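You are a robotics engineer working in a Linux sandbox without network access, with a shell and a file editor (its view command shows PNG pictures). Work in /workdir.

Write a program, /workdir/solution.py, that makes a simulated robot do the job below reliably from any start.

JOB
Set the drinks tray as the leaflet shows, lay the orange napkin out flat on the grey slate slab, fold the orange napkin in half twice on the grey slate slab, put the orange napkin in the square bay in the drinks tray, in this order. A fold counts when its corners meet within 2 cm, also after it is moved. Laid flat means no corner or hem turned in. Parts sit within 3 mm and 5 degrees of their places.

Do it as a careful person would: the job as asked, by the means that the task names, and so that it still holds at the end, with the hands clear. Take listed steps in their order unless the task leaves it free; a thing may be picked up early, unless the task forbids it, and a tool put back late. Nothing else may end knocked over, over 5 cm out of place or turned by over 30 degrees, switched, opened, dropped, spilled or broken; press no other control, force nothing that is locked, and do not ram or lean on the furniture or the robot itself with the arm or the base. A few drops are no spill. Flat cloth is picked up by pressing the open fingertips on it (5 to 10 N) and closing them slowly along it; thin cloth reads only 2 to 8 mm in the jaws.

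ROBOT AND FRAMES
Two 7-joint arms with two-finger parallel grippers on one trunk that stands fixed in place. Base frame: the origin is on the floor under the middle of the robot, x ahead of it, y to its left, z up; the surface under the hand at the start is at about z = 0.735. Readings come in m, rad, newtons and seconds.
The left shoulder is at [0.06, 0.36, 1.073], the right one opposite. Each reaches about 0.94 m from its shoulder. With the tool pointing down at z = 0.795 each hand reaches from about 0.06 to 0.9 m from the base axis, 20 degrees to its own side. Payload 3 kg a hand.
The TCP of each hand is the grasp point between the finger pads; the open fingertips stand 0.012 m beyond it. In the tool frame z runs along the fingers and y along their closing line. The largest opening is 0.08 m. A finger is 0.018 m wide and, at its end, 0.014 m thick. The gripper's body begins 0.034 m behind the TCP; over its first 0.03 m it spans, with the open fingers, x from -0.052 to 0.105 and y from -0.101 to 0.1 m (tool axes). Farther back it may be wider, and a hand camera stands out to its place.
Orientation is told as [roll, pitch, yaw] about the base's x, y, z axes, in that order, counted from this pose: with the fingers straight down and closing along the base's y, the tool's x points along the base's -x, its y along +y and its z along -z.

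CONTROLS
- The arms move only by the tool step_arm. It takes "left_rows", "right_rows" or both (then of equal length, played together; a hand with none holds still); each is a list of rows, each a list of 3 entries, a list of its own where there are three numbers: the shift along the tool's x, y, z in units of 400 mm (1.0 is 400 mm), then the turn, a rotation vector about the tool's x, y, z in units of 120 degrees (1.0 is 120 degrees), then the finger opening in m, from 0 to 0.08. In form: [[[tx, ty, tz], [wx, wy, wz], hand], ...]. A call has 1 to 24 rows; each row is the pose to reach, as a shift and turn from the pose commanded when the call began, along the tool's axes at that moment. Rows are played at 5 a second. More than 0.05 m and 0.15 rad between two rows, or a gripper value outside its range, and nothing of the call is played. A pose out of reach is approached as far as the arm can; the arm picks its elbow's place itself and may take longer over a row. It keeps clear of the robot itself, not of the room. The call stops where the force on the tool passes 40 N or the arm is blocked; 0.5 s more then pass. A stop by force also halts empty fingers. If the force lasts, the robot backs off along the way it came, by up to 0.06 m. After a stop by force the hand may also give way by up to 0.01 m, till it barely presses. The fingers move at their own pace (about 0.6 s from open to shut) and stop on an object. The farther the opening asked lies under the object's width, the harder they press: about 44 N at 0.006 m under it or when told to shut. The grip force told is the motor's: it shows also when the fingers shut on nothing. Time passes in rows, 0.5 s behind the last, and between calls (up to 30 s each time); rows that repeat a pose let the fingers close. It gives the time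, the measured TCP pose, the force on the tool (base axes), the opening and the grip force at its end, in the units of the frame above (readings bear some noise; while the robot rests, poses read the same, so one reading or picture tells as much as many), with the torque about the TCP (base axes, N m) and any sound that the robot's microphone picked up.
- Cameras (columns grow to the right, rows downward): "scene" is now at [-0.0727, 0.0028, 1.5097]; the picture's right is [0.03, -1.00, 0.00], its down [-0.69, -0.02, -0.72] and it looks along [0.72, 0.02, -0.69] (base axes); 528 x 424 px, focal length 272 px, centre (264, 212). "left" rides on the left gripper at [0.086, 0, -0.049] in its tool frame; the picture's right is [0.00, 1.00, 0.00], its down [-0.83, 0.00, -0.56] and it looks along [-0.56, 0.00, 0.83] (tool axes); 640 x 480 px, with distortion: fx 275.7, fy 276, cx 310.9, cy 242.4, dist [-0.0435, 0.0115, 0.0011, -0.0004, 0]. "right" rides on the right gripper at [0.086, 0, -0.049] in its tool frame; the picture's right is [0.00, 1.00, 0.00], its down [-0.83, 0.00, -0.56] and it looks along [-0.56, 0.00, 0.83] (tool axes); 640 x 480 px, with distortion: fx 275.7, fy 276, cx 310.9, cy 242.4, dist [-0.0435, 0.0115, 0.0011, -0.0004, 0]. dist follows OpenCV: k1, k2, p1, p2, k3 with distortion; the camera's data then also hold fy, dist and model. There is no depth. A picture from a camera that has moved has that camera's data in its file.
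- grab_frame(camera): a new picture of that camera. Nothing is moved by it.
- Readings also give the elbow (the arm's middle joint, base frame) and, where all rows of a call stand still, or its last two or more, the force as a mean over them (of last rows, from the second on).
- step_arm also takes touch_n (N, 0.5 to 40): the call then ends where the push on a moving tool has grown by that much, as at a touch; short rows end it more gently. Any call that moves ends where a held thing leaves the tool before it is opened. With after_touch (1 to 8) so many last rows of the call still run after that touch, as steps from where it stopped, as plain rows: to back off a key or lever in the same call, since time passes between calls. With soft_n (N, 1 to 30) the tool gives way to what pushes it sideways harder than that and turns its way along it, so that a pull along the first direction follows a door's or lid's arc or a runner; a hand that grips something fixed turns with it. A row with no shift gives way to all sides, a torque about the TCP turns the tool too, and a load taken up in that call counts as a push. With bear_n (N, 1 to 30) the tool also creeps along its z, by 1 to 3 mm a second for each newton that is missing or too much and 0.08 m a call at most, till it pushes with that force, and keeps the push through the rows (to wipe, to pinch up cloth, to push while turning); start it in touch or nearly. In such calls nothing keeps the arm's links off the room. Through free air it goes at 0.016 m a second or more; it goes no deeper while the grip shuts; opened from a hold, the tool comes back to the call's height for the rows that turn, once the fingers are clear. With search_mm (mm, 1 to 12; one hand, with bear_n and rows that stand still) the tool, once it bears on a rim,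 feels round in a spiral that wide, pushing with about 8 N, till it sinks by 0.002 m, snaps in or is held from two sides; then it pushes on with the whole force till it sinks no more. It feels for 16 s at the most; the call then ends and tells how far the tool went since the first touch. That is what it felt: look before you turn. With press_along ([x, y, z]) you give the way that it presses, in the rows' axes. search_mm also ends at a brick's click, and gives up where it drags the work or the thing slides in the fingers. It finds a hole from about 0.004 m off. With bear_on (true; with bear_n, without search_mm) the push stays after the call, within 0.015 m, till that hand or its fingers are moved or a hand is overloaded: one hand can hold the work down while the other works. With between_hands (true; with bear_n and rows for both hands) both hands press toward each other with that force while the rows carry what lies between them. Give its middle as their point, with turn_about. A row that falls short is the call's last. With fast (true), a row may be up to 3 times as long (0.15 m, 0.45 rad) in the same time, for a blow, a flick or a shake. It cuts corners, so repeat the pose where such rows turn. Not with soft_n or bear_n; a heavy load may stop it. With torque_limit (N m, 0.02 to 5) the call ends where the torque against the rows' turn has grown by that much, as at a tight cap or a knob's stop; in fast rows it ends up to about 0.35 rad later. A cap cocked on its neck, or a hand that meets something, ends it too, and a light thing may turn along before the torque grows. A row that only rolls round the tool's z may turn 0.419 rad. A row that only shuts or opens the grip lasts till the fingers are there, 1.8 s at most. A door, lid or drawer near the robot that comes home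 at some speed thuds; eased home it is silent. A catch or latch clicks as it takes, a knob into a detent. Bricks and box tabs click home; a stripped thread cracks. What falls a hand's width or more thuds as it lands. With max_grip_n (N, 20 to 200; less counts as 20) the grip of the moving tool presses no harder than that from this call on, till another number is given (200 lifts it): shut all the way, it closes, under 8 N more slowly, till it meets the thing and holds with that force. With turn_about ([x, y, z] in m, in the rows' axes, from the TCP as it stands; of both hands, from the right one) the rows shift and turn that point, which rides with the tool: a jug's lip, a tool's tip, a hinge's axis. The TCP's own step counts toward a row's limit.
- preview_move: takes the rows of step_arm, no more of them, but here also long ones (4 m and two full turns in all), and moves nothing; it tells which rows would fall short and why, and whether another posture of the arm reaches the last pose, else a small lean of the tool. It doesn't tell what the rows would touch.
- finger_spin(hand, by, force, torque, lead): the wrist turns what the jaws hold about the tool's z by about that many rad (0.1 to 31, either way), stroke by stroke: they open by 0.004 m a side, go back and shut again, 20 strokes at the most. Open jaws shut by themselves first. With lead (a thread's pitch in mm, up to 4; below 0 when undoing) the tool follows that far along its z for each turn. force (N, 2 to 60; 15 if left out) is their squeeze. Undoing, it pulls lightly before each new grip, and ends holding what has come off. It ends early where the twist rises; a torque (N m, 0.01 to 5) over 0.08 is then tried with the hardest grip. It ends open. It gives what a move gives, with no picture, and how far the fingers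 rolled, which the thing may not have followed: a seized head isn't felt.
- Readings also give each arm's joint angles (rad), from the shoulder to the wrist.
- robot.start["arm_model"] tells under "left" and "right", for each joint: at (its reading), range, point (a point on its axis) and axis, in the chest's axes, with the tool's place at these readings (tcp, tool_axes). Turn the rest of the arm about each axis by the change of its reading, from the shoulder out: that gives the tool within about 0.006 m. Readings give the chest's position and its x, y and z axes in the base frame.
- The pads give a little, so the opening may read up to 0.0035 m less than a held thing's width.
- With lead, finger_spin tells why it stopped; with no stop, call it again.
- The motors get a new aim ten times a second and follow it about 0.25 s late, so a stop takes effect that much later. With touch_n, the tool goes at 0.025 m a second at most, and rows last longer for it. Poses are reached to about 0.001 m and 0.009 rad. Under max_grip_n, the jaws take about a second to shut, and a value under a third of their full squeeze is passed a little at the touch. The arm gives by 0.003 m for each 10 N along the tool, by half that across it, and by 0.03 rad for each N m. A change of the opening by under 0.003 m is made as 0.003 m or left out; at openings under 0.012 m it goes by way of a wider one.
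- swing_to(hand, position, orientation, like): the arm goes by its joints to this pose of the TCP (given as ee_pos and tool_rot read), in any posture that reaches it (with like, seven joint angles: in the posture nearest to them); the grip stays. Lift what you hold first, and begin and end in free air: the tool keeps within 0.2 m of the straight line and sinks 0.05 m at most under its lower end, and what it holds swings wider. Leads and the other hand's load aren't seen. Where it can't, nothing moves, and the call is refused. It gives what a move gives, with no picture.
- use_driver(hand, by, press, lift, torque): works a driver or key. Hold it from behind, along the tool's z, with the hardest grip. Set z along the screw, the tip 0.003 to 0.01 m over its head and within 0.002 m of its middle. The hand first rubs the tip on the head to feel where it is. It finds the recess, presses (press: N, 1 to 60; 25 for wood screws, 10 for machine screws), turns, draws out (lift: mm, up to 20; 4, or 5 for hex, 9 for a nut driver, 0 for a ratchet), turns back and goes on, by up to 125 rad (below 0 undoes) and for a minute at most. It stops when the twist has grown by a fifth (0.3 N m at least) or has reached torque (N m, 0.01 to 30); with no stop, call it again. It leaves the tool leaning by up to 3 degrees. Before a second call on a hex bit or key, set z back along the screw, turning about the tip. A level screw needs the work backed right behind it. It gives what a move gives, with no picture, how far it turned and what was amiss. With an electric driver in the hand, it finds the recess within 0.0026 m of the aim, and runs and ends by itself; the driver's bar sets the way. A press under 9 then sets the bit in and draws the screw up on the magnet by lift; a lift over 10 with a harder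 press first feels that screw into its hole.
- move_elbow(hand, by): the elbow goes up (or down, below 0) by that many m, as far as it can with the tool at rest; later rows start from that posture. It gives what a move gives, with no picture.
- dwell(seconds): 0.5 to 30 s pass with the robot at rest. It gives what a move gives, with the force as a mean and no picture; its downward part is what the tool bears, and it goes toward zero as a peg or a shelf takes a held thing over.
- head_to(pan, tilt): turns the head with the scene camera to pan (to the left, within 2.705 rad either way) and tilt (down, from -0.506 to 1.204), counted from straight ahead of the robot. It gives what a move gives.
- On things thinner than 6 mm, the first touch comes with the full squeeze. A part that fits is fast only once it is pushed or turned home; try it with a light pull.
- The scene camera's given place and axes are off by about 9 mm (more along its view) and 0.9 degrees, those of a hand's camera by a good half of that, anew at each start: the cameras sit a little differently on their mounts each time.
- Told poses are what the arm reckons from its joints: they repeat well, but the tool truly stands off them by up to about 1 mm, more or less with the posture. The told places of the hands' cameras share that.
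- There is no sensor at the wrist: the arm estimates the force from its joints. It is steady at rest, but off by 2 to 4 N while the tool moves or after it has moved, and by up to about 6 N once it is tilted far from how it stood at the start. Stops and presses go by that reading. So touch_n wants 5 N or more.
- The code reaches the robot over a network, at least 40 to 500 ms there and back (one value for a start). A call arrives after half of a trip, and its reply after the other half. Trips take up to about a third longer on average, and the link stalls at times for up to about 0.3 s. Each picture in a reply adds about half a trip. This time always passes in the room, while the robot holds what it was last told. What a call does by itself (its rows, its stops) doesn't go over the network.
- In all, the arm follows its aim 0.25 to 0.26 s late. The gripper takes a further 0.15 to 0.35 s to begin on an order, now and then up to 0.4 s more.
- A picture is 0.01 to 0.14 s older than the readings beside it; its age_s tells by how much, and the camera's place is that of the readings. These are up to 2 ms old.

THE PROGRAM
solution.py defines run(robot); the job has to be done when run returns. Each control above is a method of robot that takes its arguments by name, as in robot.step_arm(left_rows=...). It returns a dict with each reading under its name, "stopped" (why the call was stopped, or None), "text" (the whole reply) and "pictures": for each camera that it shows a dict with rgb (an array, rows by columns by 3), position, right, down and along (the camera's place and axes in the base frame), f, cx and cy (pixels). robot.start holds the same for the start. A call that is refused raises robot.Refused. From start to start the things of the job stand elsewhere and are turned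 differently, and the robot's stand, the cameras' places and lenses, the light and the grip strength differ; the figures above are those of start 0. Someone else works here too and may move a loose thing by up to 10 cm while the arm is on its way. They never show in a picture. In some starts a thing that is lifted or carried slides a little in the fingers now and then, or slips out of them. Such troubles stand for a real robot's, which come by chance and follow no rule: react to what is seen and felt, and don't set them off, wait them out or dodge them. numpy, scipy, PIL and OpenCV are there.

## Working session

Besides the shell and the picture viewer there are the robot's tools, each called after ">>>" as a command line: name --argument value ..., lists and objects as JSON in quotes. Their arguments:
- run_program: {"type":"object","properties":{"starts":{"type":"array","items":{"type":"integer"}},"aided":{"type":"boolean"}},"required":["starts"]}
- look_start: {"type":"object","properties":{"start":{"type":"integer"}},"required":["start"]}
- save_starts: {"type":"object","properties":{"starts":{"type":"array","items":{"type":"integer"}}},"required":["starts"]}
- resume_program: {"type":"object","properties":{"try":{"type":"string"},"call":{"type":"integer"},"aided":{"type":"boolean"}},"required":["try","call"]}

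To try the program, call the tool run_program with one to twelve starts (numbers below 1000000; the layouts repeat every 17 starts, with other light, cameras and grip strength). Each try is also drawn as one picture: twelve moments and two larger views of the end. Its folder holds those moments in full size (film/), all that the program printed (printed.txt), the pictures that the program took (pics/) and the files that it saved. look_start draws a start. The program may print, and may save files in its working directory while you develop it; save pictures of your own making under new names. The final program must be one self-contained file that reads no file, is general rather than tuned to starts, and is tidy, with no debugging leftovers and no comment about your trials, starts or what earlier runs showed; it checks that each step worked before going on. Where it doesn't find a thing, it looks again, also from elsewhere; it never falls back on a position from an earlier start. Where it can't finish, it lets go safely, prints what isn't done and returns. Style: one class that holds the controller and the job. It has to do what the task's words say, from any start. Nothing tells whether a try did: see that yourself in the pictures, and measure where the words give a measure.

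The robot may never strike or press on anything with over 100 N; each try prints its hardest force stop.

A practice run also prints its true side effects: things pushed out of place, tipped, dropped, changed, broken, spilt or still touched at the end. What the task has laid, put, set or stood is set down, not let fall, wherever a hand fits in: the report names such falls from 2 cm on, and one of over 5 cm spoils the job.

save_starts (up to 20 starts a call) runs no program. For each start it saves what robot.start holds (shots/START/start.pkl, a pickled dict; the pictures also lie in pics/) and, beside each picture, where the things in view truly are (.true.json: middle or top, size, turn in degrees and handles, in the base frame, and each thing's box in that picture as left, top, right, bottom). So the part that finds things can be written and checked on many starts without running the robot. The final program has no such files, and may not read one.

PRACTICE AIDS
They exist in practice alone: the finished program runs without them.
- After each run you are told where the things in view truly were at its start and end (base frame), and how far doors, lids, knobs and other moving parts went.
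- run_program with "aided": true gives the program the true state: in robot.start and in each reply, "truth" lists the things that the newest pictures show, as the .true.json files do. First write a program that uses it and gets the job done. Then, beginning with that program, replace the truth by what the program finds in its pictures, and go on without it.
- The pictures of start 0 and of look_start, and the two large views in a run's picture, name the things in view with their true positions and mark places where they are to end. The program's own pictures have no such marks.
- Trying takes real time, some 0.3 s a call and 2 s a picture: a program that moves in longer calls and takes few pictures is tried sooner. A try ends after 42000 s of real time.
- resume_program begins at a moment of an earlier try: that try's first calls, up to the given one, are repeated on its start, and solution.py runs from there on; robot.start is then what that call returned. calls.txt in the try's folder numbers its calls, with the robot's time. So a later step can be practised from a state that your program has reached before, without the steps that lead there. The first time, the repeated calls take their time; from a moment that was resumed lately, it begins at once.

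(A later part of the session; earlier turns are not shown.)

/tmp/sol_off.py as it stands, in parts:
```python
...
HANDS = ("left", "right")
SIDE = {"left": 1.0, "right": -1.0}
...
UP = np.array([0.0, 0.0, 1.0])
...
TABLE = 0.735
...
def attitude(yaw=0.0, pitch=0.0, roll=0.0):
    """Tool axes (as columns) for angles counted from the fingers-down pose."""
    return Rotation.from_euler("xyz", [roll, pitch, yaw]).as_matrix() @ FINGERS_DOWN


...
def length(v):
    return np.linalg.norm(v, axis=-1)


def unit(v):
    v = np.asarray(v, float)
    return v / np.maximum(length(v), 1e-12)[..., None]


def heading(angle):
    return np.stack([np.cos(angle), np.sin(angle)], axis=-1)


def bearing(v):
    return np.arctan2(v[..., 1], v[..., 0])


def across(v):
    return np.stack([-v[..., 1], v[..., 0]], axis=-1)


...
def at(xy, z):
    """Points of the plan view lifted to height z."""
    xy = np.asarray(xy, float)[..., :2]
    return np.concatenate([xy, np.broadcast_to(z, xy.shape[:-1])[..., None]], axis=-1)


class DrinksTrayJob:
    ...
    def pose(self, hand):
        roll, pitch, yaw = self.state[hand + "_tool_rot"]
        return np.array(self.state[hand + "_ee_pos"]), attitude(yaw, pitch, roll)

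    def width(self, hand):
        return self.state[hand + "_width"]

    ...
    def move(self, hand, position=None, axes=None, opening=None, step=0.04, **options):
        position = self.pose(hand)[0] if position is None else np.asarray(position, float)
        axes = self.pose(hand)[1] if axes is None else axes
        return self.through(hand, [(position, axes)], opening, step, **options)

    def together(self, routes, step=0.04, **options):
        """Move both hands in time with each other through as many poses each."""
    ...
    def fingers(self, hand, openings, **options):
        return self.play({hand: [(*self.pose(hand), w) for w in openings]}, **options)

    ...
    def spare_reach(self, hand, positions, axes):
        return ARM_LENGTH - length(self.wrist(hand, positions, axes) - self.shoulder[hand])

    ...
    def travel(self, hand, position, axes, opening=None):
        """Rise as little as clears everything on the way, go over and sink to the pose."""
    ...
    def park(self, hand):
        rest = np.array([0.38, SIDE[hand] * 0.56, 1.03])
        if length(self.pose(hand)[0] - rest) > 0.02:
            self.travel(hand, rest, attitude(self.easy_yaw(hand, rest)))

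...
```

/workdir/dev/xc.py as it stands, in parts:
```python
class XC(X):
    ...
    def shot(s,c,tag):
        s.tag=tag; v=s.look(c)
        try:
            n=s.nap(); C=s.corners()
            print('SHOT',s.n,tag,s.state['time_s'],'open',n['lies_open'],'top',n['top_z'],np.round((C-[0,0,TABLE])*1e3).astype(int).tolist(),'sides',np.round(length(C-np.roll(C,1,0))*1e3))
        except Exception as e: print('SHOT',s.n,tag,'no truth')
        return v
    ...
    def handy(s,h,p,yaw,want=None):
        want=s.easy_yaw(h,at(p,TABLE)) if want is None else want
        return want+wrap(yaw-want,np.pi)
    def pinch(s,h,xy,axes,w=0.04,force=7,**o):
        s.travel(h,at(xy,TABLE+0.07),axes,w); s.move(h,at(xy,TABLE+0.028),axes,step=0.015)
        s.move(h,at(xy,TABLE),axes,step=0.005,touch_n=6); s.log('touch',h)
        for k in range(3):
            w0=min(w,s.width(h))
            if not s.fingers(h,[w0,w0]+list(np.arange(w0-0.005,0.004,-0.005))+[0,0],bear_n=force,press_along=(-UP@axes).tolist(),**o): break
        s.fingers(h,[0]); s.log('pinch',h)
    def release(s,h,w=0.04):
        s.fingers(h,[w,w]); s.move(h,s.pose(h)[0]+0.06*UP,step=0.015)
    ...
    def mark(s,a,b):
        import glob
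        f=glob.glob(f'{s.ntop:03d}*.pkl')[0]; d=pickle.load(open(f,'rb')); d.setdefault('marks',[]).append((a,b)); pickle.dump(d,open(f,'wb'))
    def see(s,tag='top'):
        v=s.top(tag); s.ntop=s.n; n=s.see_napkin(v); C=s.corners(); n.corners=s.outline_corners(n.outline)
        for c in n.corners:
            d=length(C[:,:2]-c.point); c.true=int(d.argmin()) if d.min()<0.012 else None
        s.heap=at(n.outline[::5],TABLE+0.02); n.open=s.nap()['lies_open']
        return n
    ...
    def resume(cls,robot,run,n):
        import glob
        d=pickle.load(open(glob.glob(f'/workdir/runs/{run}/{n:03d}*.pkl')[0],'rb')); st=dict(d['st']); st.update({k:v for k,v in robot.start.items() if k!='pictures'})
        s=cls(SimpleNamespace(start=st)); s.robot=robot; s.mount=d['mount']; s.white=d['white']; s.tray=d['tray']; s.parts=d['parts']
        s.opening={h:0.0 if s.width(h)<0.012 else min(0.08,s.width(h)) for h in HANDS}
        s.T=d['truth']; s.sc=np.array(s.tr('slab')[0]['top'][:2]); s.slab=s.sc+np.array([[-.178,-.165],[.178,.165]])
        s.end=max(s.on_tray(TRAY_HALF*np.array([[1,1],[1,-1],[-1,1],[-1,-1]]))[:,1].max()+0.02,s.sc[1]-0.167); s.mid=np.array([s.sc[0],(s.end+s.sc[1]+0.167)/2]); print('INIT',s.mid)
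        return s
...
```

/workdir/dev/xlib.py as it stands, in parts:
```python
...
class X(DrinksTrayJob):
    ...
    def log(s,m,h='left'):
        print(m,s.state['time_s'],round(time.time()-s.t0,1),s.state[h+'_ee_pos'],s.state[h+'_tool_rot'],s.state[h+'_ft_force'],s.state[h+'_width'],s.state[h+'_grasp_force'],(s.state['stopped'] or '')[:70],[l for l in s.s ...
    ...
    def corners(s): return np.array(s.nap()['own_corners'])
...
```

```bash
cd /workdir && cat dev/p7_clothvision.py dev/xlib.py dev/xc.py dev/x7.py dev/x8.py dev/cv.py dev/ls.py dev/build.sh
```

```text
    # -------------------------------------------------------- seeing the napkin

    def find_slab(self, view):
        """The slab's low and high corner: the grey patch, with the napkin on it, left of the tray."""
        places = self.grid((0.45, self.tray[1]), (1.0, self.tray[1] + 0.7), 0.002)
        colours, seen = self.plan_view(view, at(places, TABLE))
        red, yellow, light = self.tones(view, colours)
        grey = seen & (red > -0.25) & (red + yellow < 0.08) & (light < -0.2)
        grey = self.largest(ndimage.binary_opening(grey, np.ones((5, 5))))
        self.slab = np.array([[places[grey][:, k][order].item() for k, order in enumerate(ends)]
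                              for ends in np.argsort(places[grey], axis=0)[[40, -40]]])

    @staticmethod
    def largest(mask):
        labels, count = ndimage.label(mask)
        return labels == 1 + np.bincount(labels.ravel(), minlength=2)[1:].argmax()

    def see_napkin(self, view, height=TABLE + 0.002, area=None):
        """The napkin's outline, anticlockwise in steps of 2 mm."""
        low, high = self.slab + [[-0.035, -0.12], [0.06, 0.1]] if area is None else area
        places = self.grid(low, high, 0.001)
        colours, seen = self.plan_view(view, at(places, height))
        red, yellow, light = self.tones(view, colours)
        on_slab = np.all((places > self.slab[0] + 0.005) & (places < self.slab[1] - 0.005), axis=-1)
        on_slab &= np.any(np.abs(self.in_tray(places)) > TRAY_HALF + [0.03, 0.015], axis=-1)
        orange = np.where(on_slab, red > 0.25, ((red > 0.56) | (red > yellow + 0.24)) & (light > -0.55))
        mask = ndimage.binary_fill_holes(self.largest(ndimage.binary_opening(orange & seen, np.ones((3, 3)))))
        if mask.sum() < 3000:
            return None
        contour = max(cv2.findContours(mask.T.astype(np.uint8), cv2.RETR_EXTERNAL, cv2.CHAIN_APPROX_NONE)[0], key=len)[::-1, 0]
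        contour = low + 0.001 * ndimage.gaussian_filter1d(contour.astype(float), 1.5, axis=0, mode="wrap")
        run = np.append(0.0, np.cumsum(length(np.diff(contour, axis=0))))
        outline = np.column_stack([np.interp(np.arange(0, run[-1], 0.002), run, values) for values in contour.T])
        return SimpleNamespace(outline=outline, area=1e-6 * mask.sum(), centre=places[mask].mean(axis=0), low=low, mask=mask, colours=colours)

    @staticmethod
    def straight_run(points):
        """Direction and length of the straight stretch with which a piece of outline begins."""
        for count in range(8, len(points)):
            way = unit(points[count] - points[2])
            if np.abs((points[2:count] - points[2]) @ across(way)).max() > 0.0015 + 0.00004 * count:
                break
        return unit(points[min(count - 1, 20)] - points[2]), 0.002 * (count - 1)

    def outline_corners(self, outline):
        """The outline's sharp points, each with the two edges that leave it."""
        turn = wrap(bearing(np.roll(outline, -10, axis=0) - outline) - bearing(outline - np.roll(outline, 10, axis=0)))
        corners = []
        for index in np.flatnonzero((turn == ndimage.maximum_filter1d(turn, 15, mode="wrap")) & (turn > 0.7)):
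            around = np.roll(outline, -index, axis=0)
            ways, runs = zip(self.straight_run(around), self.straight_run(np.roll(around[::-1], 1, axis=0)))
            corners.append(SimpleNamespace(index=index, point=around[0], ways=np.array(ways), runs=np.array(runs),
                                           angle=(bearing(ways[1]) - bearing(ways[0])) % (2 * np.pi)))
        return corners

import pickle, time, builtins
def print(*a):
    with open('log.txt','a') as f: builtins.print(*a,file=f)
np.set_printoptions(precision=4,suppress=True,linewidth=200)
class X(DrinksTrayJob):
    t0=time.time(); n=0
    def log(s,m,h='left'):
        print(m,s.state['time_s'],round(time.time()-s.t0,1),s.state[h+'_ee_pos'],s.state[h+'_tool_rot'],s.state[h+'_ft_force'],s.state[h+'_width'],s.state[h+'_grasp_force'],(s.state['stopped'] or '')[:70],[l for l in s.state['text'].split('\n') if 'reach' in l or 'sound' in l or 'search' in l or 'felt' in l])
    def snap(s,c,name=''):
        rep=s.robot.grab_frame(camera=c)
        s.n+=1
        pickle.dump(dict(mount=s.mount,white=s.white,tray=s.tray,parts=s.parts,held=s.held,pic=rep['pictures'][c],cam=c,truth=rep.get('truth'),st={k:v for k,v in s.state.items() if k not in('pictures',)}),open(f'{s.n:03d}{name}.pkl','wb'))
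        if 'truth' in rep: s.state['truth']=rep['truth']
        return rep
    def nap(s):
        return [t for t in s.state['truth'] if 'napkin' in t['name']][0]
    def corners(s): return np.array(s.nap()['own_corners'])
    def yawto(s,h,p,yaw,pitch=0,opening=None,step=0.04):
        p0,R=s.pose(h); e=Rotation.from_matrix(R@FINGERS_DOWN).as_euler('xyz')
        mid=lambda q: bearing(q-s.shoulder[h])-SIDE[h]*0.785
        p=np.array(p,float)
        y0=mid(p0)+wrap(e[2]-mid(p0)); y1=mid(p)+wrap(yaw-mid(p))
        return s.through(h,[(p0+(p-p0)*k,attitude(y0+(y1-y0)*k,e[1]+(pitch-e[1])*k,e[0]*(1-k))) for k in (1/3,2/3,1)],opening,step)
    def xpinch(s,h,xy,yaw,pitch=0,w=0.04,force=7,z0=0.765):
        s.yawto(h,at(xy,0.82),yaw,pitch,w); s.move(h,at(xy,z0))
        s.move(h,at(xy,0.735),step=0.005,touch_n=6); s.log('touch',h)
        s.fingers(h,[w,w]+list(np.arange(w-0.005,0.004,-0.005))+[0,0],bear_n=force)
        s.fingers(h,[0]); s.log('pinch',h)
    def play(s,paths,**o):
        r=super().play(paths,**o); s.left_to_go={h:np.round((s.pose(h)[0]-p[-1][0])*1e3,1) for h,p in paths.items()}
        if r or 'search_mm' in o or 'reach' in s.state['text'] or 'sound' in s.state['text']:
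            for h in paths: s.log(f'  !{h} {s.left_to_go[h]}',h)
        return r
    tag=''
    def look(s,c):
        return s.view_of(c,s.snap(c,s.tag)['pictures'][c])
    NAMES={'decanter':'decanter','stopper':'glass stopper','pot':'olive pot','lid':'pot lid','glass':'liqueur glass','ring':'stopper ring'}
    def err(s,p):
        T=[t for t in s.state.get('truth') or [] if t['name'].endswith(s.NAMES[p.kind])]
        if not T: return None
        c=p.foot+p.axis*PROFILES[p.kind][-1,1]/2
        return np.round(min((c-t['centre'] for t in T),key=length)*1e3,1)
    def survey(s):
        s.tag='sv'; super().survey(); print('SURVEY',s.state['time_s'],s.tray,' '.join(f"{p.kind[:3]}({p.foot[0]:.2f},{p.foot[1]:.2f}){getattr(p,'vote',0)*getattr(p,'quality',0):.2f}" for p in s.parts))
    def plan_step(s,c,g):
        p=super().plan_step(c,g); print('PLAN',g.kind,p.hand,f'cost {p.cost:.1f}',np.round(np.degrees([p.pitch,p.take,p.put])),p.part.foot,p.goal.foot,'' if p.goal is g else f'RELAY {p.goal.axis}',s.state['time_s']); return p
    def take(s,p):
        s.tag='t'+p.part.kind; r=super().take(p); s.log(f' take {r}',p.hand); return r
    def put(s,p):
        s.tag='p'+p.part.kind; r=super().put(p); s.log(f' put {r} {s.err(p.goal)}',p.hand); return r
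    def fit_part(s,views,part,*a,**k):
        r=super().fit_part(views,part,*a,**k)
        if s.tag!='sv': print('   fit',s.n,r.kind,np.round((r.foot-part.foot)*1e3,1),np.round(np.degrees(r.axis-part.axis),1),f'q {r.quality:.2f} err',s.err(r))
        return r
    def fit_tray(s,*a,**k):
        t=s.tray; r=super().fit_tray(*a,**k); print('   tray',s.n,np.round((s.tray-t)*1e3,1),np.round(r,2)); return r
    def fit_tumbled(s,v,k,c):
        t=time.time(); r=super().fit_tumbled(v,k,c); T=[t for t in s.state.get('truth') or [] if t['name'].endswith(s.NAMES[k])]
        T=min(T,key=lambda t:length(t['centre']-c),default={})
        print('TUMBLED',s.n,k,c,r.axis,f'q {r.quality:.2f} v {r.vote:.2f}',s.err(r),'tilt',round(np.degrees(np.arccos(r.axis[2]))),T.get('tilt'),round(time.time()-t)); return r
    def sits_well(s,v,p):
        r=super().sits_well(v,p)
        if not r or len(v)>1: print('SITS',s.n,p.kind,r,s.err(p))
        return r
    def check_held(s,v,*a):
        h=s.held[v.camera]; super().check_held(v,*a)
        if s.held[v.camera] is not h: print('SLID',s.n,h.kind,(s.held[v.camera].foot-h.foot)*1e3,s.err(s.carried(v.camera)))
class XC(X):
    def tr(s,n): return [t for t in s.T if t['name'].endswith(n)]
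    def init(s,tour=True):
        s.T=s.robot.start['truth']
        t=s.tr('walnut drinks tray')[0]; s.tray = s.spot_tray([s.view_of("scene", s.robot.start["pictures"]["scene"])])
        s.make_room_for('left'); vs=[]
        for x,y,z,yaw,pitch in CLOSE_LOOKS['left']+TOURS['left'][:3]:
            s.travel('left',(x,s.tray[1]+y,z),attitude(yaw,pitch),0.08); vs.append(s.look('left')); s.T=s.T+[t for t in s.state['truth'] if t not in s.T]
        s.locate_tray(vs); s.find_leaflet(vs); s.find_heap(vs)
        s.sc=np.array(s.tr('slab')[0]['top'][:2])
        s.parts=s.detect(vs,'glass',6)
        for seat in SEATS['glass'] if tour else ():
            near=[p for p in s.parts if p.seat is None and p.foot[1]>s.sc[1]-0.24]
            if not near: break
            plan=s.plan_step(near,s.part('glass',at(s.on_tray(seat),TRAY_FLOOR),seat=seat))
            if s.take(plan): s.put(plan)
            s.held[plan.hand]=None
        s.end=max(s.on_tray(TRAY_HALF*np.array([[1,1],[1,-1],[-1,1],[-1,-1]]))[:,1].max()+0.02,s.sc[1]-0.167)
        s.mid=np.array([s.sc[0],(s.end+s.sc[1]+0.167)/2]); print('INIT',s.sc,s.mid,s.state['time_s']); s.find_slab(s.top('start'))
    def reaching(s,h,p,yaw,least=0.0,pitch=0.0):
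        p=np.array(p,float); about=np.cross(unit(at(p-s.shoulder[h],0.0)),UP)
        for lean in np.arange(least,1.1,0.02):
            axes=rotation(lean*about)@attitude(yaw,pitch)
            if s.spare_reach(h,p,axes)>0.008: break
        return p,axes
    def shot(s,c,tag):
        s.tag=tag; v=s.look(c)
        try:
            n=s.nap(); C=s.corners()
            print('SHOT',s.n,tag,s.state['time_s'],'open',n['lies_open'],'top',n['top_z'],np.round((C-[0,0,TABLE])*1e3).astype(int).tolist(),'sides',np.round(length(C-np.roll(C,1,0))*1e3))
        except Exception as e: print('SHOT',s.n,tag,'no truth')
        return v
    def top(s,tag='top',c=None,z=0.33):
        c=s.sc-[0.03,0] if c is None else c
        a=attitude(0,0.39); s.travel('left',at(c,TABLE+z)-a@EYE,a,0.08); return s.shot('left',tag)
    def handy(s,h,p,yaw,want=None):
        want=s.easy_yaw(h,at(p,TABLE)) if want is None else want
        return want+wrap(yaw-want,np.pi)
    def pinch(s,h,xy,axes,w=0.04,force=7,**o):
        s.travel(h,at(xy,TABLE+0.07),axes,w); s.move(h,at(xy,TABLE+0.028),axes,step=0.015)
        s.move(h,at(xy,TABLE),axes,step=0.005,touch_n=6); s.log('touch',h)
        for k in range(3):
            w0=min(w,s.width(h))
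            if not s.fingers(h,[w0,w0]+list(np.arange(w0-0.005,0.004,-0.005))+[0,0],bear_n=force,press_along=(-UP@axes).tolist(),**o): break
        s.fingers(h,[0]); s.log('pinch',h)
    def release(s,h,w=0.04):
        s.fingers(h,[w,w]); s.move(h,s.pose(h)[0]+0.06*UP,step=0.015)
    def lay(s,span,hang,yaws,drag=0.04):
        yl=s.mid[1]+0.1; y={'left':yl,'right':yl-span}
        x0=min(s.mid[0]+0.12+drag,s.shoulder['right'][0]+np.sqrt(0.925**2-(y['right']-s.shoulder['right'][1])**2))
        x1=x0-hang-drag; print('LAY',span,hang,x0,x1)
        P={h:s.pose(h)[0] for h in HANDS}
        def way(pts): 
            return {h:[s.reaching(h,p,yaws[h],0.25 if h=='right' else 0) for p in pts[h]] for h in HANDS}
        top=TABLE+hang+0.06
        s.together({h:[(P[h]+0.04*UP,s.pose(h)[1])] for h in HANDS},step=0.015)
        s.together(way({h:[at(P[h],top-0.08),(x0-0.1,y[h],top),(x0-0.05,y[h],top),(x0-0.02,y[h],top),(x0,y[h],top)] for h in HANDS}),step=0.025)
        for h in HANDS: s.log('hang',h)
        s.shot('scene','hang')
        s.together(way({h:[(x0-k*hang,y[h],TABLE+0.03+(1-k)*(hang-0.01)) for k in np.linspace(0,1,9)]+[(x1,y[h],TABLE+0.018)] for h in HANDS}),step=0.02)
        for h in HANDS: s.log('laid',h)
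    L=0.26
    def mark(s,a,b):
        import glob
        f=glob.glob(f'{s.ntop:03d}*.pkl')[0]; d=pickle.load(open(f,'rb')); d.setdefault('marks',[]).append((a,b)); pickle.dump(d,open(f,'wb'))
    def see(s,tag='top'):
        v=s.top(tag); s.ntop=s.n; n=s.see_napkin(v); C=s.corners(); n.corners=s.outline_corners(n.outline)
        for c in n.corners:
            d=length(C[:,:2]-c.point); c.true=int(d.argmin()) if d.min()<0.012 else None
        s.heap=at(n.outline[::5],TABLE+0.02); n.open=s.nap()['lies_open']
        return n
    def turn_ok(s,h,p,yaw): return abs(wrap(yaw-s.easy_yaw(h,at(p,TABLE))))<2.7
    def corner_pinch(s,h,c,top):
        # top: index of the edge that is to be the top hem
        d=bearing(c.ways[0])+c.angle/2; E=[heading(d-0.785),heading(d+0.785)]
        P=c.point+0.015*E[top]+0.019*E[1-top]; yaw=bearing(E[top])
        if not s.turn_ok(h,P,yaw): yaw+=np.pi
        s.mark(P-0.02*E[1-top],P+0.02*E[1-top])
        s.pinch(h,P,s.reaching(h,at(P,TABLE+0.012),yaw)[1],0.044,5,max_grip_n=20)
        return s.width(h)>0.001
    def edge_pinch(s,h,n,i,want=None):
        o=n.outline; t=unit(o[(i+6)%len(o)]-o[i-6]); P=o[i]+0.019*across(t)
        s.mark(P-0.02*across(t),P+0.02*across(t))
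        s.pinch(h,P,s.reaching(h,at(P,TABLE+0.012),s.handy(h,P,bearing(t),want))[1],0.044,5,max_grip_n=20)
        return s.width(h)>0.001
    def both(s,targets,step=0.025,n=5,**o):
        R={}
        for h in HANDS:
            p0,a0=s.pose(h); y0=s.lean_and_twist(h,p0,a0)[1]; p1,y1=targets[h]; p1=np.array(p1)
            R[h]=[s.reaching(h,p0+(p1-p0)*k,y0+(y1-y0)*k) for k in np.arange(1,n+1)/n]
        return s.together(R,step,**o)
    def lay2(s,most,hang):
        Y={'left':-1.57,'right':1.57}; P={h:s.pose(h)[0] for h in HANDS}; span=min(length((P['left']-P['right'])[:2]),most)
        yl=s.mid[1]+0.115; top=TABLE+hang+0.05
        s.together({h:[(P[h]+0.1*UP,s.pose(h)[1])] for h in HANDS},step=0.02)
        s.both({'left':((0.66,yl,top),Y['left']),'right':((0.66,yl-span,top),Y['right'])})
        s.shot('scene','hang')
        p,a=s.pose('right'); s.move('right',p-[0,most-span+0.001,0],a,step=0.004,touch_n=6)
        for h in HANDS: s.log('stretch',h)
        span=length(s.pose('left')[0]-s.pose('right')[0])-0.004; s.shot('scene','taut')
        s.move('right',[0.66,yl-span,top])
        s.play({h:[(s.pose(h)[0]+[dx,0,0],s.pose(h)[1],0.0) for dx in (-0.04,-0.12,0,0,-0.12,-0.12,0,0,-0.12,-0.12,0,0,0,0,0,0,0)] for h in HANDS},fast=True)
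        s.shot('scene','shaken')
        y={'left':yl,'right':yl-span}
        x0=min(s.mid[0]+0.14,s.shoulder['right'][0]+np.sqrt(0.925**2-(y['right']-s.shoulder['right'][1])**2)); x1=max(0.555,x0-hang-0.05); print('LAY',span,x0,x1)
        s.together({h:[s.reaching(h,p,Y[h]) for p in [(x0-0.06,y[h],top),(x0-0.02,y[h],top),(x0,y[h],top)]+[(x0+k*(x1-x0),y[h],TABLE+0.02+(1-k)*hang) for k in np.linspace(0,1,9)]] for h in HANDS},step=0.02)
    def spread_release(s,h):
        p,a=s.pose(h); s.move(h,at(p,TABLE),a,step=0.003,touch_n=5)
        s.fingers(h,[0.01,0.02,0.03,0.04,0.044],bear_n=4,press_along=(-UP@a).tolist()); s.move(h,s.pose(h)[0]+0.06*UP,step=0.015)
    @classmethod
    def resume(cls,robot,run,n):
        import glob
        d=pickle.load(open(glob.glob(f'/workdir/runs/{run}/{n:03d}*.pkl')[0],'rb')); st=dict(d['st']); st.update({k:v for k,v in robot.start.items() if k!='pictures'})
        s=cls(SimpleNamespace(start=st)); s.robot=robot; s.mount=d['mount']; s.white=d['white']; s.tray=d['tray']; s.parts=d['parts']
        s.opening={h:0.0 if s.width(h)<0.012 else min(0.08,s.width(h)) for h in HANDS}
        s.T=d['truth']; s.sc=np.array(s.tr('slab')[0]['top'][:2]); s.slab=s.sc+np.array([[-.178,-.165],[.178,.165]])
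        s.end=max(s.on_tray(TRAY_HALF*np.array([[1,1],[1,-1],[-1,1],[-1,-1]]))[:,1].max()+0.02,s.sc[1]-0.167); s.mid=np.array([s.sc[0],(s.end+s.sc[1]+0.167)/2]); print('INIT',s.mid)
        return s
    def drag(s,h,a,b,yaw=None,force=4,w=0.0,step=0.01,turn=0):
        yaw=s.handy(h,a,bearing(b-a)+1.57,-0.4) if yaw is None else yaw; R=attitude(yaw); s.mark(a,b)
        s.travel(h,at(a,TABLE+0.06),R,w); s.move(h,at(a,TABLE+0.025),R,step=0.015); s.move(h,at(a,TABLE),R,step=0.004,touch_n=5); z=s.pose(h)[0][2]
        s.move(h,at(b,z),attitude(yaw+turn),step=step,bear_n=force); s.log('drag',h); s.move(h,s.pose(h)[0]+0.05*UP,step=0.015)
def run(robot):
    s=XC(robot); s.init(); H=np.array([0.56,s.mid[1]-0.115]); L=s.L
    for it in range(5):
        n=s.see(); T=[c for c in n.corners if c.true is not None]
        R=[c for c in T if length(c.point-s.shoulder['right'][:2])<0.83 and c.runs.min()>0.025]
        if R:
            c=max(R,key=lambda c:c.runs.min()); a=c.true; s.park('left')
            if s.corner_pinch('right',c,1): break
            s.release('right'); s.park('right'); continue
        c=max(T or n.corners,key=lambda c:c.runs.max()); k=c.runs.argmax()
        i=(c.index+int(np.clip(c.runs[k]-0.025,0.02,0.12)/0.002)*(1-2*k))%len(n.outline)
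        if not s.edge_pinch('left',n,i): s.release('left'); continue
        u=unit([1,1]); N=H-[0.02,0.05]; p,A=s.pose('left')
        s.through('left',[s.within_reach('left',at(p,1.08),A),(at(N,1.08),A)],step=0.03); s.fingers('left',[0]*5)
        s.shot('scene','hang1'); hang=1.08-s.corners()[:,2].min()
        s.through('left',[(at(N,TABLE+hang+0.02),A),(at(N+hang*u,TABLE+0.03),A),(at(N+(hang+0.01)*u,TABLE+0.02),A)],step=0.02); s.release('left')
    else: return
    p,A=s.pose('right'); s.through('right',[(p+0.02*UP,A),(at(H,p[2]+0.02),A)],step=0.02)
    for it in range(4):
        n=s.see(); r=s.pose('right')[0][:2]
        if n.open>0.85: break
        D=[c for c in n.corners if c.true is not None and (c.true-a)%2 and length(c.point-r)>0.16]
        if D:
            c=max(D,key=lambda c:c.runs.min()); ok=s.corner_pinch('left',c,int(np.argmax(c.ways@(r-c.point)))); most=L-0.02
        else:
            d=length(n.outline-r); ang=bearing(n.outline-r); far=np.flatnonzero((d>min(0.2,d.max()-0.01))&(d<0.27)); i=far[np.abs(ang[far]-bearing(n.centre-r)).argmax()]
            ok=s.edge_pinch('left',n,i,bearing(r-n.outline[i])); most=0.3
        print('CYCLE',it,bool(D),ok)
        if not ok: s.release('left'); continue
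        s.lay2(most,0.245 if D else 0.22); s.spread_release('left')
    s.spread_release('right'); s.park('right'); s.see()
def run(robot):
    s=XC.resume(robot,'012_start1',19); h='left'
    s.spread_release('right'); s.park('right'); n=s.see()
    for i,d in ((2,(0.05,0.0)),(1,(0.06,0.01)),(3,(0,0.03)),(0,(-0.015,-0.015))):
        C=s.corners()[:,:2]; a=C[i]+0.022*unit(n.centre-C[i])
        s.drag(h,a,a+d); n=s.see()
# usage: cv.py cols scale files... : plan views of the slab with outline, corners, true corners
exec(open('/workdir/dev/off.py').read())
def slab_of(f):
    T=[t for t in pickle.load(open(f,"rb"))["truth"] or [] if "slab" in t["name"]]
    if T: return np.array(T[0]["top"][:2])+np.array([[-.178,-.165],[.178,.165]])
    g=sorted(glob.glob(os.path.dirname(f)+'/*start.pkl')) or sorted(glob.glob('/workdir/runs/*_'+os.path.dirname(f).split('_')[1]+'/*start.pkl'))
    j,v=full(g[0]); j.find_slab(v); return j.slab
def plan(f,sc=0.7,marks=True):
    j,v=full(f); j.slab=slab_of(f); n=j.see_napkin(v)
    low=j.slab[0]-[0.04,0.03]; high=j.slab[1]+[0.01,0.03]
    P=j.grid(low,high,0.001/sc)[::-1,::-1]; col,seen=j.plan_view(v,at(P,TABLE+0.002))
    T=truth([v],'napkin'); T=T[0] if T else {}
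    im=label(col*seen[...,None],f"{f.split('/')[-2][9:]}/{os.path.basename(f)[:-4]} {T.get('lies_open')} a{(n.area if n else 0)/0.0676:.2f}")
    px=lambda q:tuple(((P[0,0]-np.array(q[:2]))*1000*sc)[::-1].round().astype(int).tolist())
    for i,q in enumerate(T.get('own_corners',[])):
        cv2.circle(im,px(q),2,(0,0,255),-1); cv2.putText(im,f"{i}:{(q[2]-TABLE)*1e3:.0f}",tuple(np.add(px(q),4).tolist()),0,0.3,(255,255,255),1)
    if n and marks:
        for c in j.outline_corners(n.outline):
            for w,r in zip(c.ways,c.runs): cv2.line(im,px(c.point),px(c.point+w*r),(0,255,0) if abs(c.angle-1.57)<0.25 else (0,200,255),1)
    for a,b in v.d.get('marks',[]): cv2.arrowedLine(im,px(a),px(b),(255,255,255),1,tipLength=0.06)
    return im
if __name__=='__main__':
    save([plan(f,float(sys.argv[2]),not os.environ.get('N')) for f in sys.argv[3:]],int(sys.argv[1]))
import sys,re
for r in sys.argv[1:]:
    print('==',r); on=False
    for l in open(f'/workdir/runs/{r}/log.txt'):
        on|=l.startswith('INIT')
        if not on: continue
        w=l.split()
        if w[0]=='SHOT' and 'open' in l:
            C=eval(re.search(r'(\[\[.*\]\])',l).group(1)); print(w[1],w[2],w[5],'z',*[c[2] for c in C],'sides',*re.findall(r'\d+',l.split('sides')[1]))
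        elif w[0]=='touch' or 'changed by as' in l and w[0][0]=='!': continue
        elif w[0][0]=='!': print(w[0],re.sub(r'\s+',' ',l.split(']')[0].split('[')[1]),l.split(']',4)[4][-95:].strip())
        elif w[0] in('pinch','stretch'): print(w[0],re.findall(r'\[.*?\]',l)[0 if w[0]=='pinch' else 2].replace(' ',''),*re.findall(r'\] ([\d.]+) ([\d.]+) ',l)[-1],'stop' if 'stopped' in l else '')
        else: print(re.sub(r'(\.\d{3})\d+',r'\1',l.strip())[:150])
#!/bin/bash
cd /workdir
if [ -z "$1" ]; then cat dev/p[0-9]*.py dev/tail.py > solution.py; else cat dev/p[0-9]*.py dev/xlib.py $(for f in "$@"; do echo dev/$f; done) > solution.py; fi
python3 -c "import ast;ast.parse(open('solution.py').read())"
```

View /workdir/v/a.png

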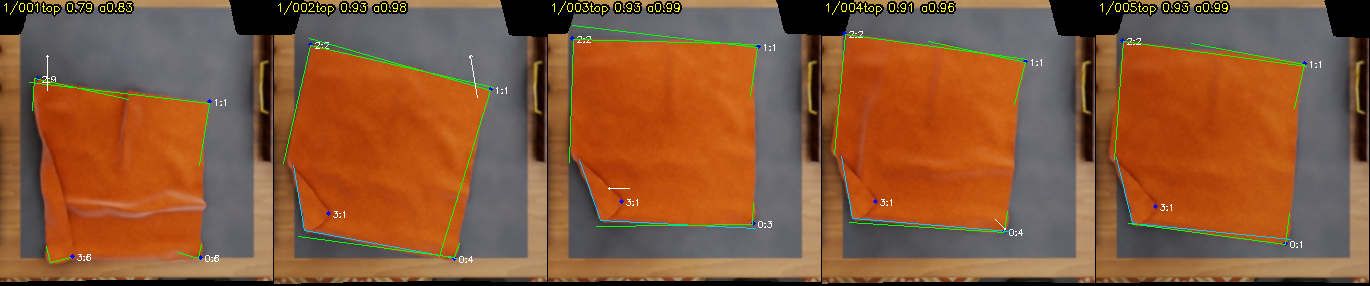

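```bash
cd /workdir
cat dev/p5_plan.py; tail -3 runs/013_start1/calls.txt | cut -c1-200; wc -l runs/013_start1/calls.txt; cat dev/off.py
```

```text
    # ------------------------------------------------------ reach and clearance

    def wrist(self, hand, positions, axes):
        """Where the wrist is for these poses of the tool, with the arm as little stretched as can be."""
        along = axes[..., 2]
        flange = positions - WRIST_BACK * along
        home = at(self.shoulder[hand] - flange, 0.0)
        return flange + WRIST_ASIDE * unit(home - np.sum(home * along, axis=-1)[..., None] * along)

    def spare_reach(self, hand, positions, axes):
        return ARM_LENGTH - length(self.wrist(hand, positions, axes) - self.shoulder[hand])

    def within_reach(self, hand, position, axes):
        short = max(0.0, 0.002 - self.spare_reach(hand, position, axes))
        return position + short * unit(at(self.shoulder[hand] - position, 0.0)), axes

    def easy_yaw(self, hand, position):
        """The yaw at which the last joint is in the middle of its range."""
        return bearing(position - self.shoulder[hand]) - SIDE[hand] * np.pi / 4

    def surface_points(self, part):
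        profile = PROFILES[part.kind]
        levels = np.union1d(profile[:, 1], np.arange(0, profile[-1, 1], 0.012))
        circle = heading(np.linspace(0, 2 * np.pi, 16, endpoint=False))
        return self.to_room(part, np.concatenate([at(np.interp(z, profile[:, 1], profile[:, 0]) * circle, z) for z in levels]))

    def obstacles(self, leave_out=None):
        deck = self.grid(-TRAY_HALF, TRAY_HALF + 0.002, 0.017)
        deck = at(self.on_tray(deck[np.any(np.abs(deck - BAY_MIDDLE) > BAY_HALF - 0.002, axis=-1)]), TRAY_TOP)
        return np.concatenate([deck, self.leaflet, self.heap] + [self.surface_points(p) for p in self.parts if p is not leave_out])

    def clearance(self, hand, positions, axes, opening, points):
        """For each of the tool's poses, the gap between the hand and the table or the nearest point."""
        points = points[length(points - positions.mean(axis=0)) < 0.33]
        points = np.vstack([points, [[9.0, 9.0, 9.0]]]).astype(np.float32)
        x, y, z = np.moveaxis((points - positions[:, None].astype(np.float32)) @ axes.astype(np.float32), -1, 0)

        def outside(*gaps):
            depth = np.minimum(np.max(gaps, axis=0).min(axis=1), 0)
            return np.sqrt(sum(np.maximum(gap, 0) ** 2 for gap in gaps).min(axis=1)) + depth

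        def beyond(value, low, high):
            return np.abs(value - float(low + high) / 2) - float(high - low) / 2

        gaps = [outside(*(beyond(v, a, b) for v, a, b in zip((x, y, z), low, high))) for low, high in HAND_BOXES]
        gaps += [outside(np.hypot(x, y) - radius, beyond(z, low, high)) for radius, low, high in HAND_DRUMS]
        thickness = 0.015 + 0.012 * ramp(-z, 0.008, 0.022)
        gaps.append(1.6 * outside(np.abs(x) - 0.01, np.abs(np.abs(y) - (opening + thickness) / 2) - thickness / 2, beyond(z, -0.035, 0.012)))
        wrist = self.wrist(hand, positions, axes)
        for back in (0.0, 0.08, 0.16):
            joint = wrist + back * unit(self.shoulder[hand] - wrist)
            gaps += [length(points - joint[:, None]).min(axis=1) - 0.075, joint[:, 2] - 0.06 - TABLE]
        corners = np.array([corner for box in HAND_BOXES for corner in itertools.product(*box.T)])
        gaps.append(positions[:, 2] + (axes[:, 2] @ corners.T).min(axis=1) - TABLE)
        return np.min(gaps, axis=0)

    def lean_and_twist(self, hand, position, axes):
        """The tool's lean as a rotation vector, and its yaw counted within the range of the last joint."""
        lean = swing(-UP, axes[..., 2])
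        yaw = bearing(-(rotation(-lean) @ axes)[..., 0])
        easy = self.easy_yaw(hand, position)
        return lean, easy + wrap(yaw - easy)

    def sweep(self, hand, start, end, count):
        """Poses from start to end that take the wrist the way round that it can go."""
        (lean0, yaw0), (lean1, yaw1) = self.lean_and_twist(hand, *start), self.lean_and_twist(hand, *end)
        return [self.within_reach(hand, start[0] + (end[0] - start[0]) * s,
                                  rotation(lean0 + (lean1 - lean0) * s) @ attitude(yaw0 + (yaw1 - yaw0) * s))
                for s in np.linspace(0, 1, count)]

    def travel(self, hand, position, axes, opening=None):
        """Rise as little as clears everything on the way, go over and sink to the pose."""
        position, (here, facing) = np.asarray(position, float), self.pose(hand)
        points = self.obstacles()
        lowest = max(here[2], position[2])
        for height in np.arange(lowest, max(lowest, 1.06) + 0.001, 0.015):
            route = self.sweep(hand, (at(here, height), facing), (at(position, height), axes), 16)
            if all(self.passes(hand, pose, points) for pose in route):
                break
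        rise = self.line(self.pose(hand), route[0], self.rows_needed(self.pose(hand), route[0], 0.03), self.opening[hand])
        opening = self.opening[hand] if opening is None else opening
        rows = sum(max(length(b[0] - a[0]) / 0.04, length(turn_between(a[1], b[1])) / 0.13) for a, b in zip(route, route[1:]))
        over = [(*pose, opening) for pose in self.sweep(hand, route[0], route[-1], int(rows) + 2)]
        sink = self.line(route[-1], (position, axes), self.rows_needed(route[-1], (position, axes), 0.025), opening)
        return self.play({hand: rise + over + over[-1:] + sink})

    def passes(self, hand, pose, points):
        if self.held[hand]:
            load = self.surface_points(self.carried(hand, pose))
            centre = load.mean(axis=0)
            under = length((points - centre)[:, :2]) < length((load - centre)[:, :2]).max() + 0.015
            if points[under, 2].max(initial=TABLE) + 0.012 > load[:, 2].min():
                return False
        return self.clearance(hand, pose[0][None], pose[1][None], 0.07, points)[0] > 0.018

    def park(self, hand):
        rest = np.array([0.38, SIDE[hand] * 0.56, 1.03])
        if length(self.pose(hand)[0] - rest) > 0.02:
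            self.travel(hand, rest, attitude(self.easy_yaw(hand, rest)))

    def make_room_for(self, hand):
        self.park(OTHER[hand])

    def inspect(self, point, count=3, distance=0.25):
        """Pictures of a point from sides as different as one hand can get to."""
        hand = "left" if point[1] > 0.03 else "right"
        pitches, yaws = (angles.ravel() for angles in np.meshgrid([0.9, 0.6, 0.3, 0.1, -0.1], YAWS[::2]))
        axes = Rotation.from_euler("yz", np.c_[pitches, yaws]).as_matrix() @ FINGERS_DOWN
        positions, gazes = point - axes @ (EYE + distance * GAZE), axes @ GAZE
        twist = np.abs(self.lean_and_twist(hand, positions, axes)[1] - self.easy_yaw(hand, positions))
        room = self.clearance(hand, positions, axes, 0.08, self.obstacles())
        merit = np.minimum(20 * self.spare_reach(hand, positions, axes), 0) - 10 * (twist > 2.7) - 10 * (room < 0.02) - 0.02 * twist
        self.make_room_for(hand)
        views, apart = [], 2.0 - gazes[:, 2]
        for _ in range(count):
            best = np.argmax(merit + apart)
            apart = np.minimum(apart, length(gazes - gazes[best]))
            self.travel(hand, positions[best], axes[best], 0.08)
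            views.append(self.look(hand))
        return views

111 278.1 s step_arm
112 282.7 s step_arm
113 282.7 s grab_frame
113 runs/013_start1/calls.txt
import glob,pickle,sys,os
src=''.join(open(f).read() for f in sorted(glob.glob('/workdir/dev/p[0-9]*.py')))
open('/tmp/sol_off.py','w').write(src)
exec(compile(src,'/tmp/sol_off.py','exec'),globals())
np.set_printoptions(precision=4,suppress=True,linewidth=200)
SURVEY=[0,1,19,3,5,6,24,9,10,28,12,13]
def job():
    return DrinksTrayJob(SimpleNamespace(start=pickle.load(open('/workdir/shots/0/start.pkl','rb'))))
def load(j,f):
    d=pickle.load(open(f,'rb')); j.state.update(d['st'])
    if 'mount' in d: j.mount=d['mount']
    v=j.view_of(d.get('cam','right'),d['pic']); v.truth=d.get('truth'); v.raw=d['pic']['rgb']; v.d=d; return v
def truth(vs,name):
    o={}
    for v in vs:
        for t in v.truth:
            if t['name'].endswith(name): o[str(t)]=t
    return list(o.values())
def save(ims,cols,out='/workdir/v/a.png',sc=1):
    ims=[np.clip(i,0,255).astype(np.uint8) for i in ims]
    ims=[np.dstack([i]*3) if i.ndim==2 else i for i in ims]
    H=max(i.shape[0] for i in ims);W=max(i.shape[1] for i in ims)
    ims=[cv2.copyMakeBorder(i,0,H-i.shape[0]+1,0,W-i.shape[1]+1,0) for i in ims]
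    while len(ims)%cols: ims.append(ims[0]*0)
    im=np.vstack([np.hstack(ims[i:i+cols]) for i in range(0,len(ims),cols)])[:,:,::-1]
    if sc!=1: im=cv2.resize(im,None,fx=sc,fy=sc,interpolation=cv2.INTER_AREA if sc<1 else cv2.INTER_CUBIC)
    cv2.imwrite(out,im)
def label(im,t):
    im=np.ascontiguousarray(np.clip(im,0,255).astype(np.uint8)); cv2.putText(im,t,(2,11),0,0.38,(0,0,0),3); cv2.putText(im,t,(2,11),0,0.38,(255,255,0),1); return im
NAMES={'decanter':'decanter','stopper':'glass stopper','pot':'olive pot','lid':'pot lid','glass':'liqueur glass','ring':'stopper ring'}
def trueparts(j,vs):
    return [j.part(k,[*t['centre'][:2],t['foot_top_z'][0]]) for k,n in NAMES.items() for t in truth(vs,n)]
def survey(s):
    cal=pickle.load(open('/workdir/dev/cal.pkl','rb'))
    j=job(); j.mount=cal[s][0]; j.tray=cal[s][1]['right']
    vs=[load(j,f) for f in sorted(glob.glob(f'/workdir/runs/006_start{s}/*.pkl'))]
    j.balance_colours(vs[:5]); j.balance_colours(vs[5:8])
    return j,vs
def full(f):
    j=job(); d=pickle.load(open(f,'rb'))
    j.white=d['white']; j.tray=d['tray']; j.parts=d['parts']; j.held=d['held']
    return j,load(j,f)
def dots(im,P,c,sc=1):
    for q in P: cv2.circle(im,tuple(np.round(np.clip((q+0.5)*sc-0.5,-9999,9999)).astype(int).tolist()),1 if sc>1.5 else 0,c,-1)
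def overlay(j,v,parts=None,sc=1):
    im=cv2.resize(v.raw,None,fx=sc,fy=sc,interpolation=cv2.INTER_CUBIC)
    for p in (j.parts+([j.carried(v.camera)] if j.held.get(v.camera) else []) if parts is None else parts):
        try: dots(im,j.outline(v,p)[1],(255,0,255),sc)
        except Exception as e: pass
    P=j.tray_edges(v,False)[0]; dots(im,j.project(v,at(j.on_tray(P),P[:,2])),(0,255,255),sc)
    return im
def G(p): return sorted(glob.glob('/workdir/runs/'+p))
```

```bash
cd /workdir && cat >> dev/xc.py <<'E'
    def level(s,h,p,yaw,least=0.0):
        # lean about the closing axis only
        p=np.array(p,float); sign=-np.sign(heading(yaw)@(p-s.shoulder[h])[:2])
        for lean in np.arange(least,0.9,0.02):
            a=attitude(yaw,sign*lean)
            if s.spare_reach(h,p,a)>0.008: break
        return a
    def pinch_here(s,h,xy,axes,w=0.044,force=5,grip=20,step=0.005):
        s.move(h,at(xy,TABLE+0.03),axes,w,step=0.015); s.move(h,at(xy,TABLE),axes,step=0.005,touch_n=6); s.log('touch',h)
        for k in range(3):
            w0=min(w,s.width(h))
            if not s.fingers(h,[w0,w0]+list(np.arange(w0-step,0.004,-step))+[0,0],bear_n=force,press_along=(-UP@axes).tolist(),max_grip_n=grip): break
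        s.fingers(h,[0]); s.log('pinch',h)
    def spy(s,target,tag):
        # right camera looks at target from the side
        s.shot('right',tag)
E
cat > dev/x9.py <<'E'
def run(robot):
    s=XC.resume(robot,'013_start1',5); h='left'; n=s.see()
    for k in range(3):
        C=s.corners()[:,:2]; G=C[0]+C[2]-C[1]; d=length(G-C[3]); u=unit(G-C[3]); F=(G+C[3])/2
        if d<0.015: break
        P=F-0.004*u; s.mark(P-0.022*u,P+0.022*u)
        s.pinch(h,P,attitude(s.handy(h,P,bearing(u)+1.57)),0.044,3,max_grip_n=20); s.shot('left','pinched')
        p,a=s.pose(h); s.move(h,p+0.04*UP,step=0.01); s.shot('left','lifted')
        s.move(h,at(G-0.02*u,TABLE+0.03),step=0.01); s.shot('left','out'); s.release(h); n=s.see()
    C=s.corners()[:,:2]; C[3]=C[0]+C[2]-C[1]
    M={'left':(C[2]+C[3])/2,'right':(C[0]+C[1])/2}; v=unit(M['left']-M['right']); u=-across(v)
    P={h:M[h]-SIDE[h]*0.02*v for h in HANDS}
    A={h:s.level(h,at(P[h],TABLE+0.01),bearing(v)+(-np.pi if h=='left' else 0)) for h in HANDS}
    s.travel('left',at(P['left']+0.1*v,TABLE+0.15),A['left'],0.044)
    for h in ('right','left'):
        s.mark(P[h]-0.022*u,P[h]+0.022*u); s.travel(h,at(P[h],TABLE+0.07),A[h],0.044); s.pinch_here(h,P[h],A[h])
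    way=lambda pts:{h:[(at(P[h]+a*u,TABLE+z),A[h]) for a,z in pts] for h in HANDS}
    s.together(way([(0,0.16),(0,0.161)]),step=0.015); s.shot('scene','hang'); s.shot('left','hang')
    s.together(way([(-0.005,0.14),(-0.135,0.018)]),step=0.012); s.shot('left','laid')
    for h in HANDS: s.log('laid',h); s.opening[h]=0.04
    s.together(way([(-0.135,0.018)]*4+[(-0.135,0.08)]),step=0.012); s.park('right'); n=s.see()
E
dev/build.sh xc.py x9.py
```

```text
(no output)
```

>>> resume_program --try "013_start1" --call 113 --aided true

```text
start 1: the program ran to its end; ended at 436 s after 68 calls; force stops 5, the hardest at 46 N; side effects: none; picture: runs/014_start1/film.png
truly, at the start (base frame, m): walnut drinks tray middle [0.784, -0.059, 0.746], turned -89.0 degrees; walnut wine decanter middle [0.973, -0.33, 0.799], turned -107.0 degrees; amber glass stopper middle [0.834, -0.371, 0.754], turned -84.0 degrees; green liqueur glass middle [0.594, 0.109, 0.762], turned 97.0 degrees; green liqueur glass middle [0.589, 0.049, 0.762], turned -99.0 degrees; green liqueur glass middle [0.61, -0.146, 0.762], turned -162.0 degrees; green liqueur glass middle [0.573, -0.317, 0.762], turned 8.0 degrees; green liqueur glass middle [0.806, -0.31, 0.762], turned 171.0 degrees; green liqueur glass middle [0.562, -0.227, 0.762], turned -165.0 degrees; yellow olive pot middle [0.56, -0.058, 0.759], turned 144.0 degrees; yellow pot lid middle [0.657, -0.32, 0.75], turned -22.0 degrees; orange napkin middle [0.666, 0.261, 0.752], its own corners [[0.658, 0.32, 0.736], [0.726, 0.219, 0.736], [0.704, 0.271, 0.776], [0.581, 0.305, 0.735]], 28% lying open; grey slate slab top [0.72, 0.313, 0.735], turned 0.0 degrees; square bay in the drinks tray top [0.782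, 0.036, 0.743], turned -89.0 degrees; wooden stopper ring middle [0.834, -0.371, 0.743], turned -84.0 degrees; brass acorn cap middle [0.785, 0.515, 0.747], turned -90.0 degrees
truly, at the end (base frame, m): walnut drinks tray middle [0.779, -0.062, 0.746], turned -90.0 degrees; walnut wine decanter middle [0.973, -0.33, 0.799], turned -107.0 degrees; amber glass stopper middle [0.834, -0.371, 0.754], turned -84.0 degrees; green liqueur glass middle [0.843, -0.169, 0.77], turned 131.0 degrees; green liqueur glass middle [0.589, 0.049, 0.762], turned -99.0 degrees; green liqueur glass middle [0.61, -0.146, 0.762], turned -162.0 degrees; green liqueur glass middle [0.573, -0.317, 0.762], turned 8.0 degrees; green liqueur glass middle [0.806, -0.31, 0.762], turned 171.0 degrees; green liqueur glass middle [0.562, -0.227, 0.762], turned -165.0 degrees; yellow olive pot middle [0.56, -0.058, 0.759], turned 144.0 degrees; yellow pot lid middle [0.657, -0.32, 0.75], turned -22.0 degrees; orange napkin middle [0.659, 0.439, 0.747], its own corners [[0.565, 0.351, 0.737], [0.787, 0.396, 0.736], [0.702, 0.501, 0.752], [0.687, 0.504, 0.735]], 43% lying open; grey slate slab top [0.72, 0.313, 0.735], turned 0.0 degrees; square bay in the drinks tray top [0.78, 0.033, 0.743], turned -90.0 degrees; brass acorn cap middle [0.785, 0.515, 0.747], turned -90.0 degrees; brass acorn cap middle [0.84, 0.515, 0.747], turned -90.0 degrees
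```

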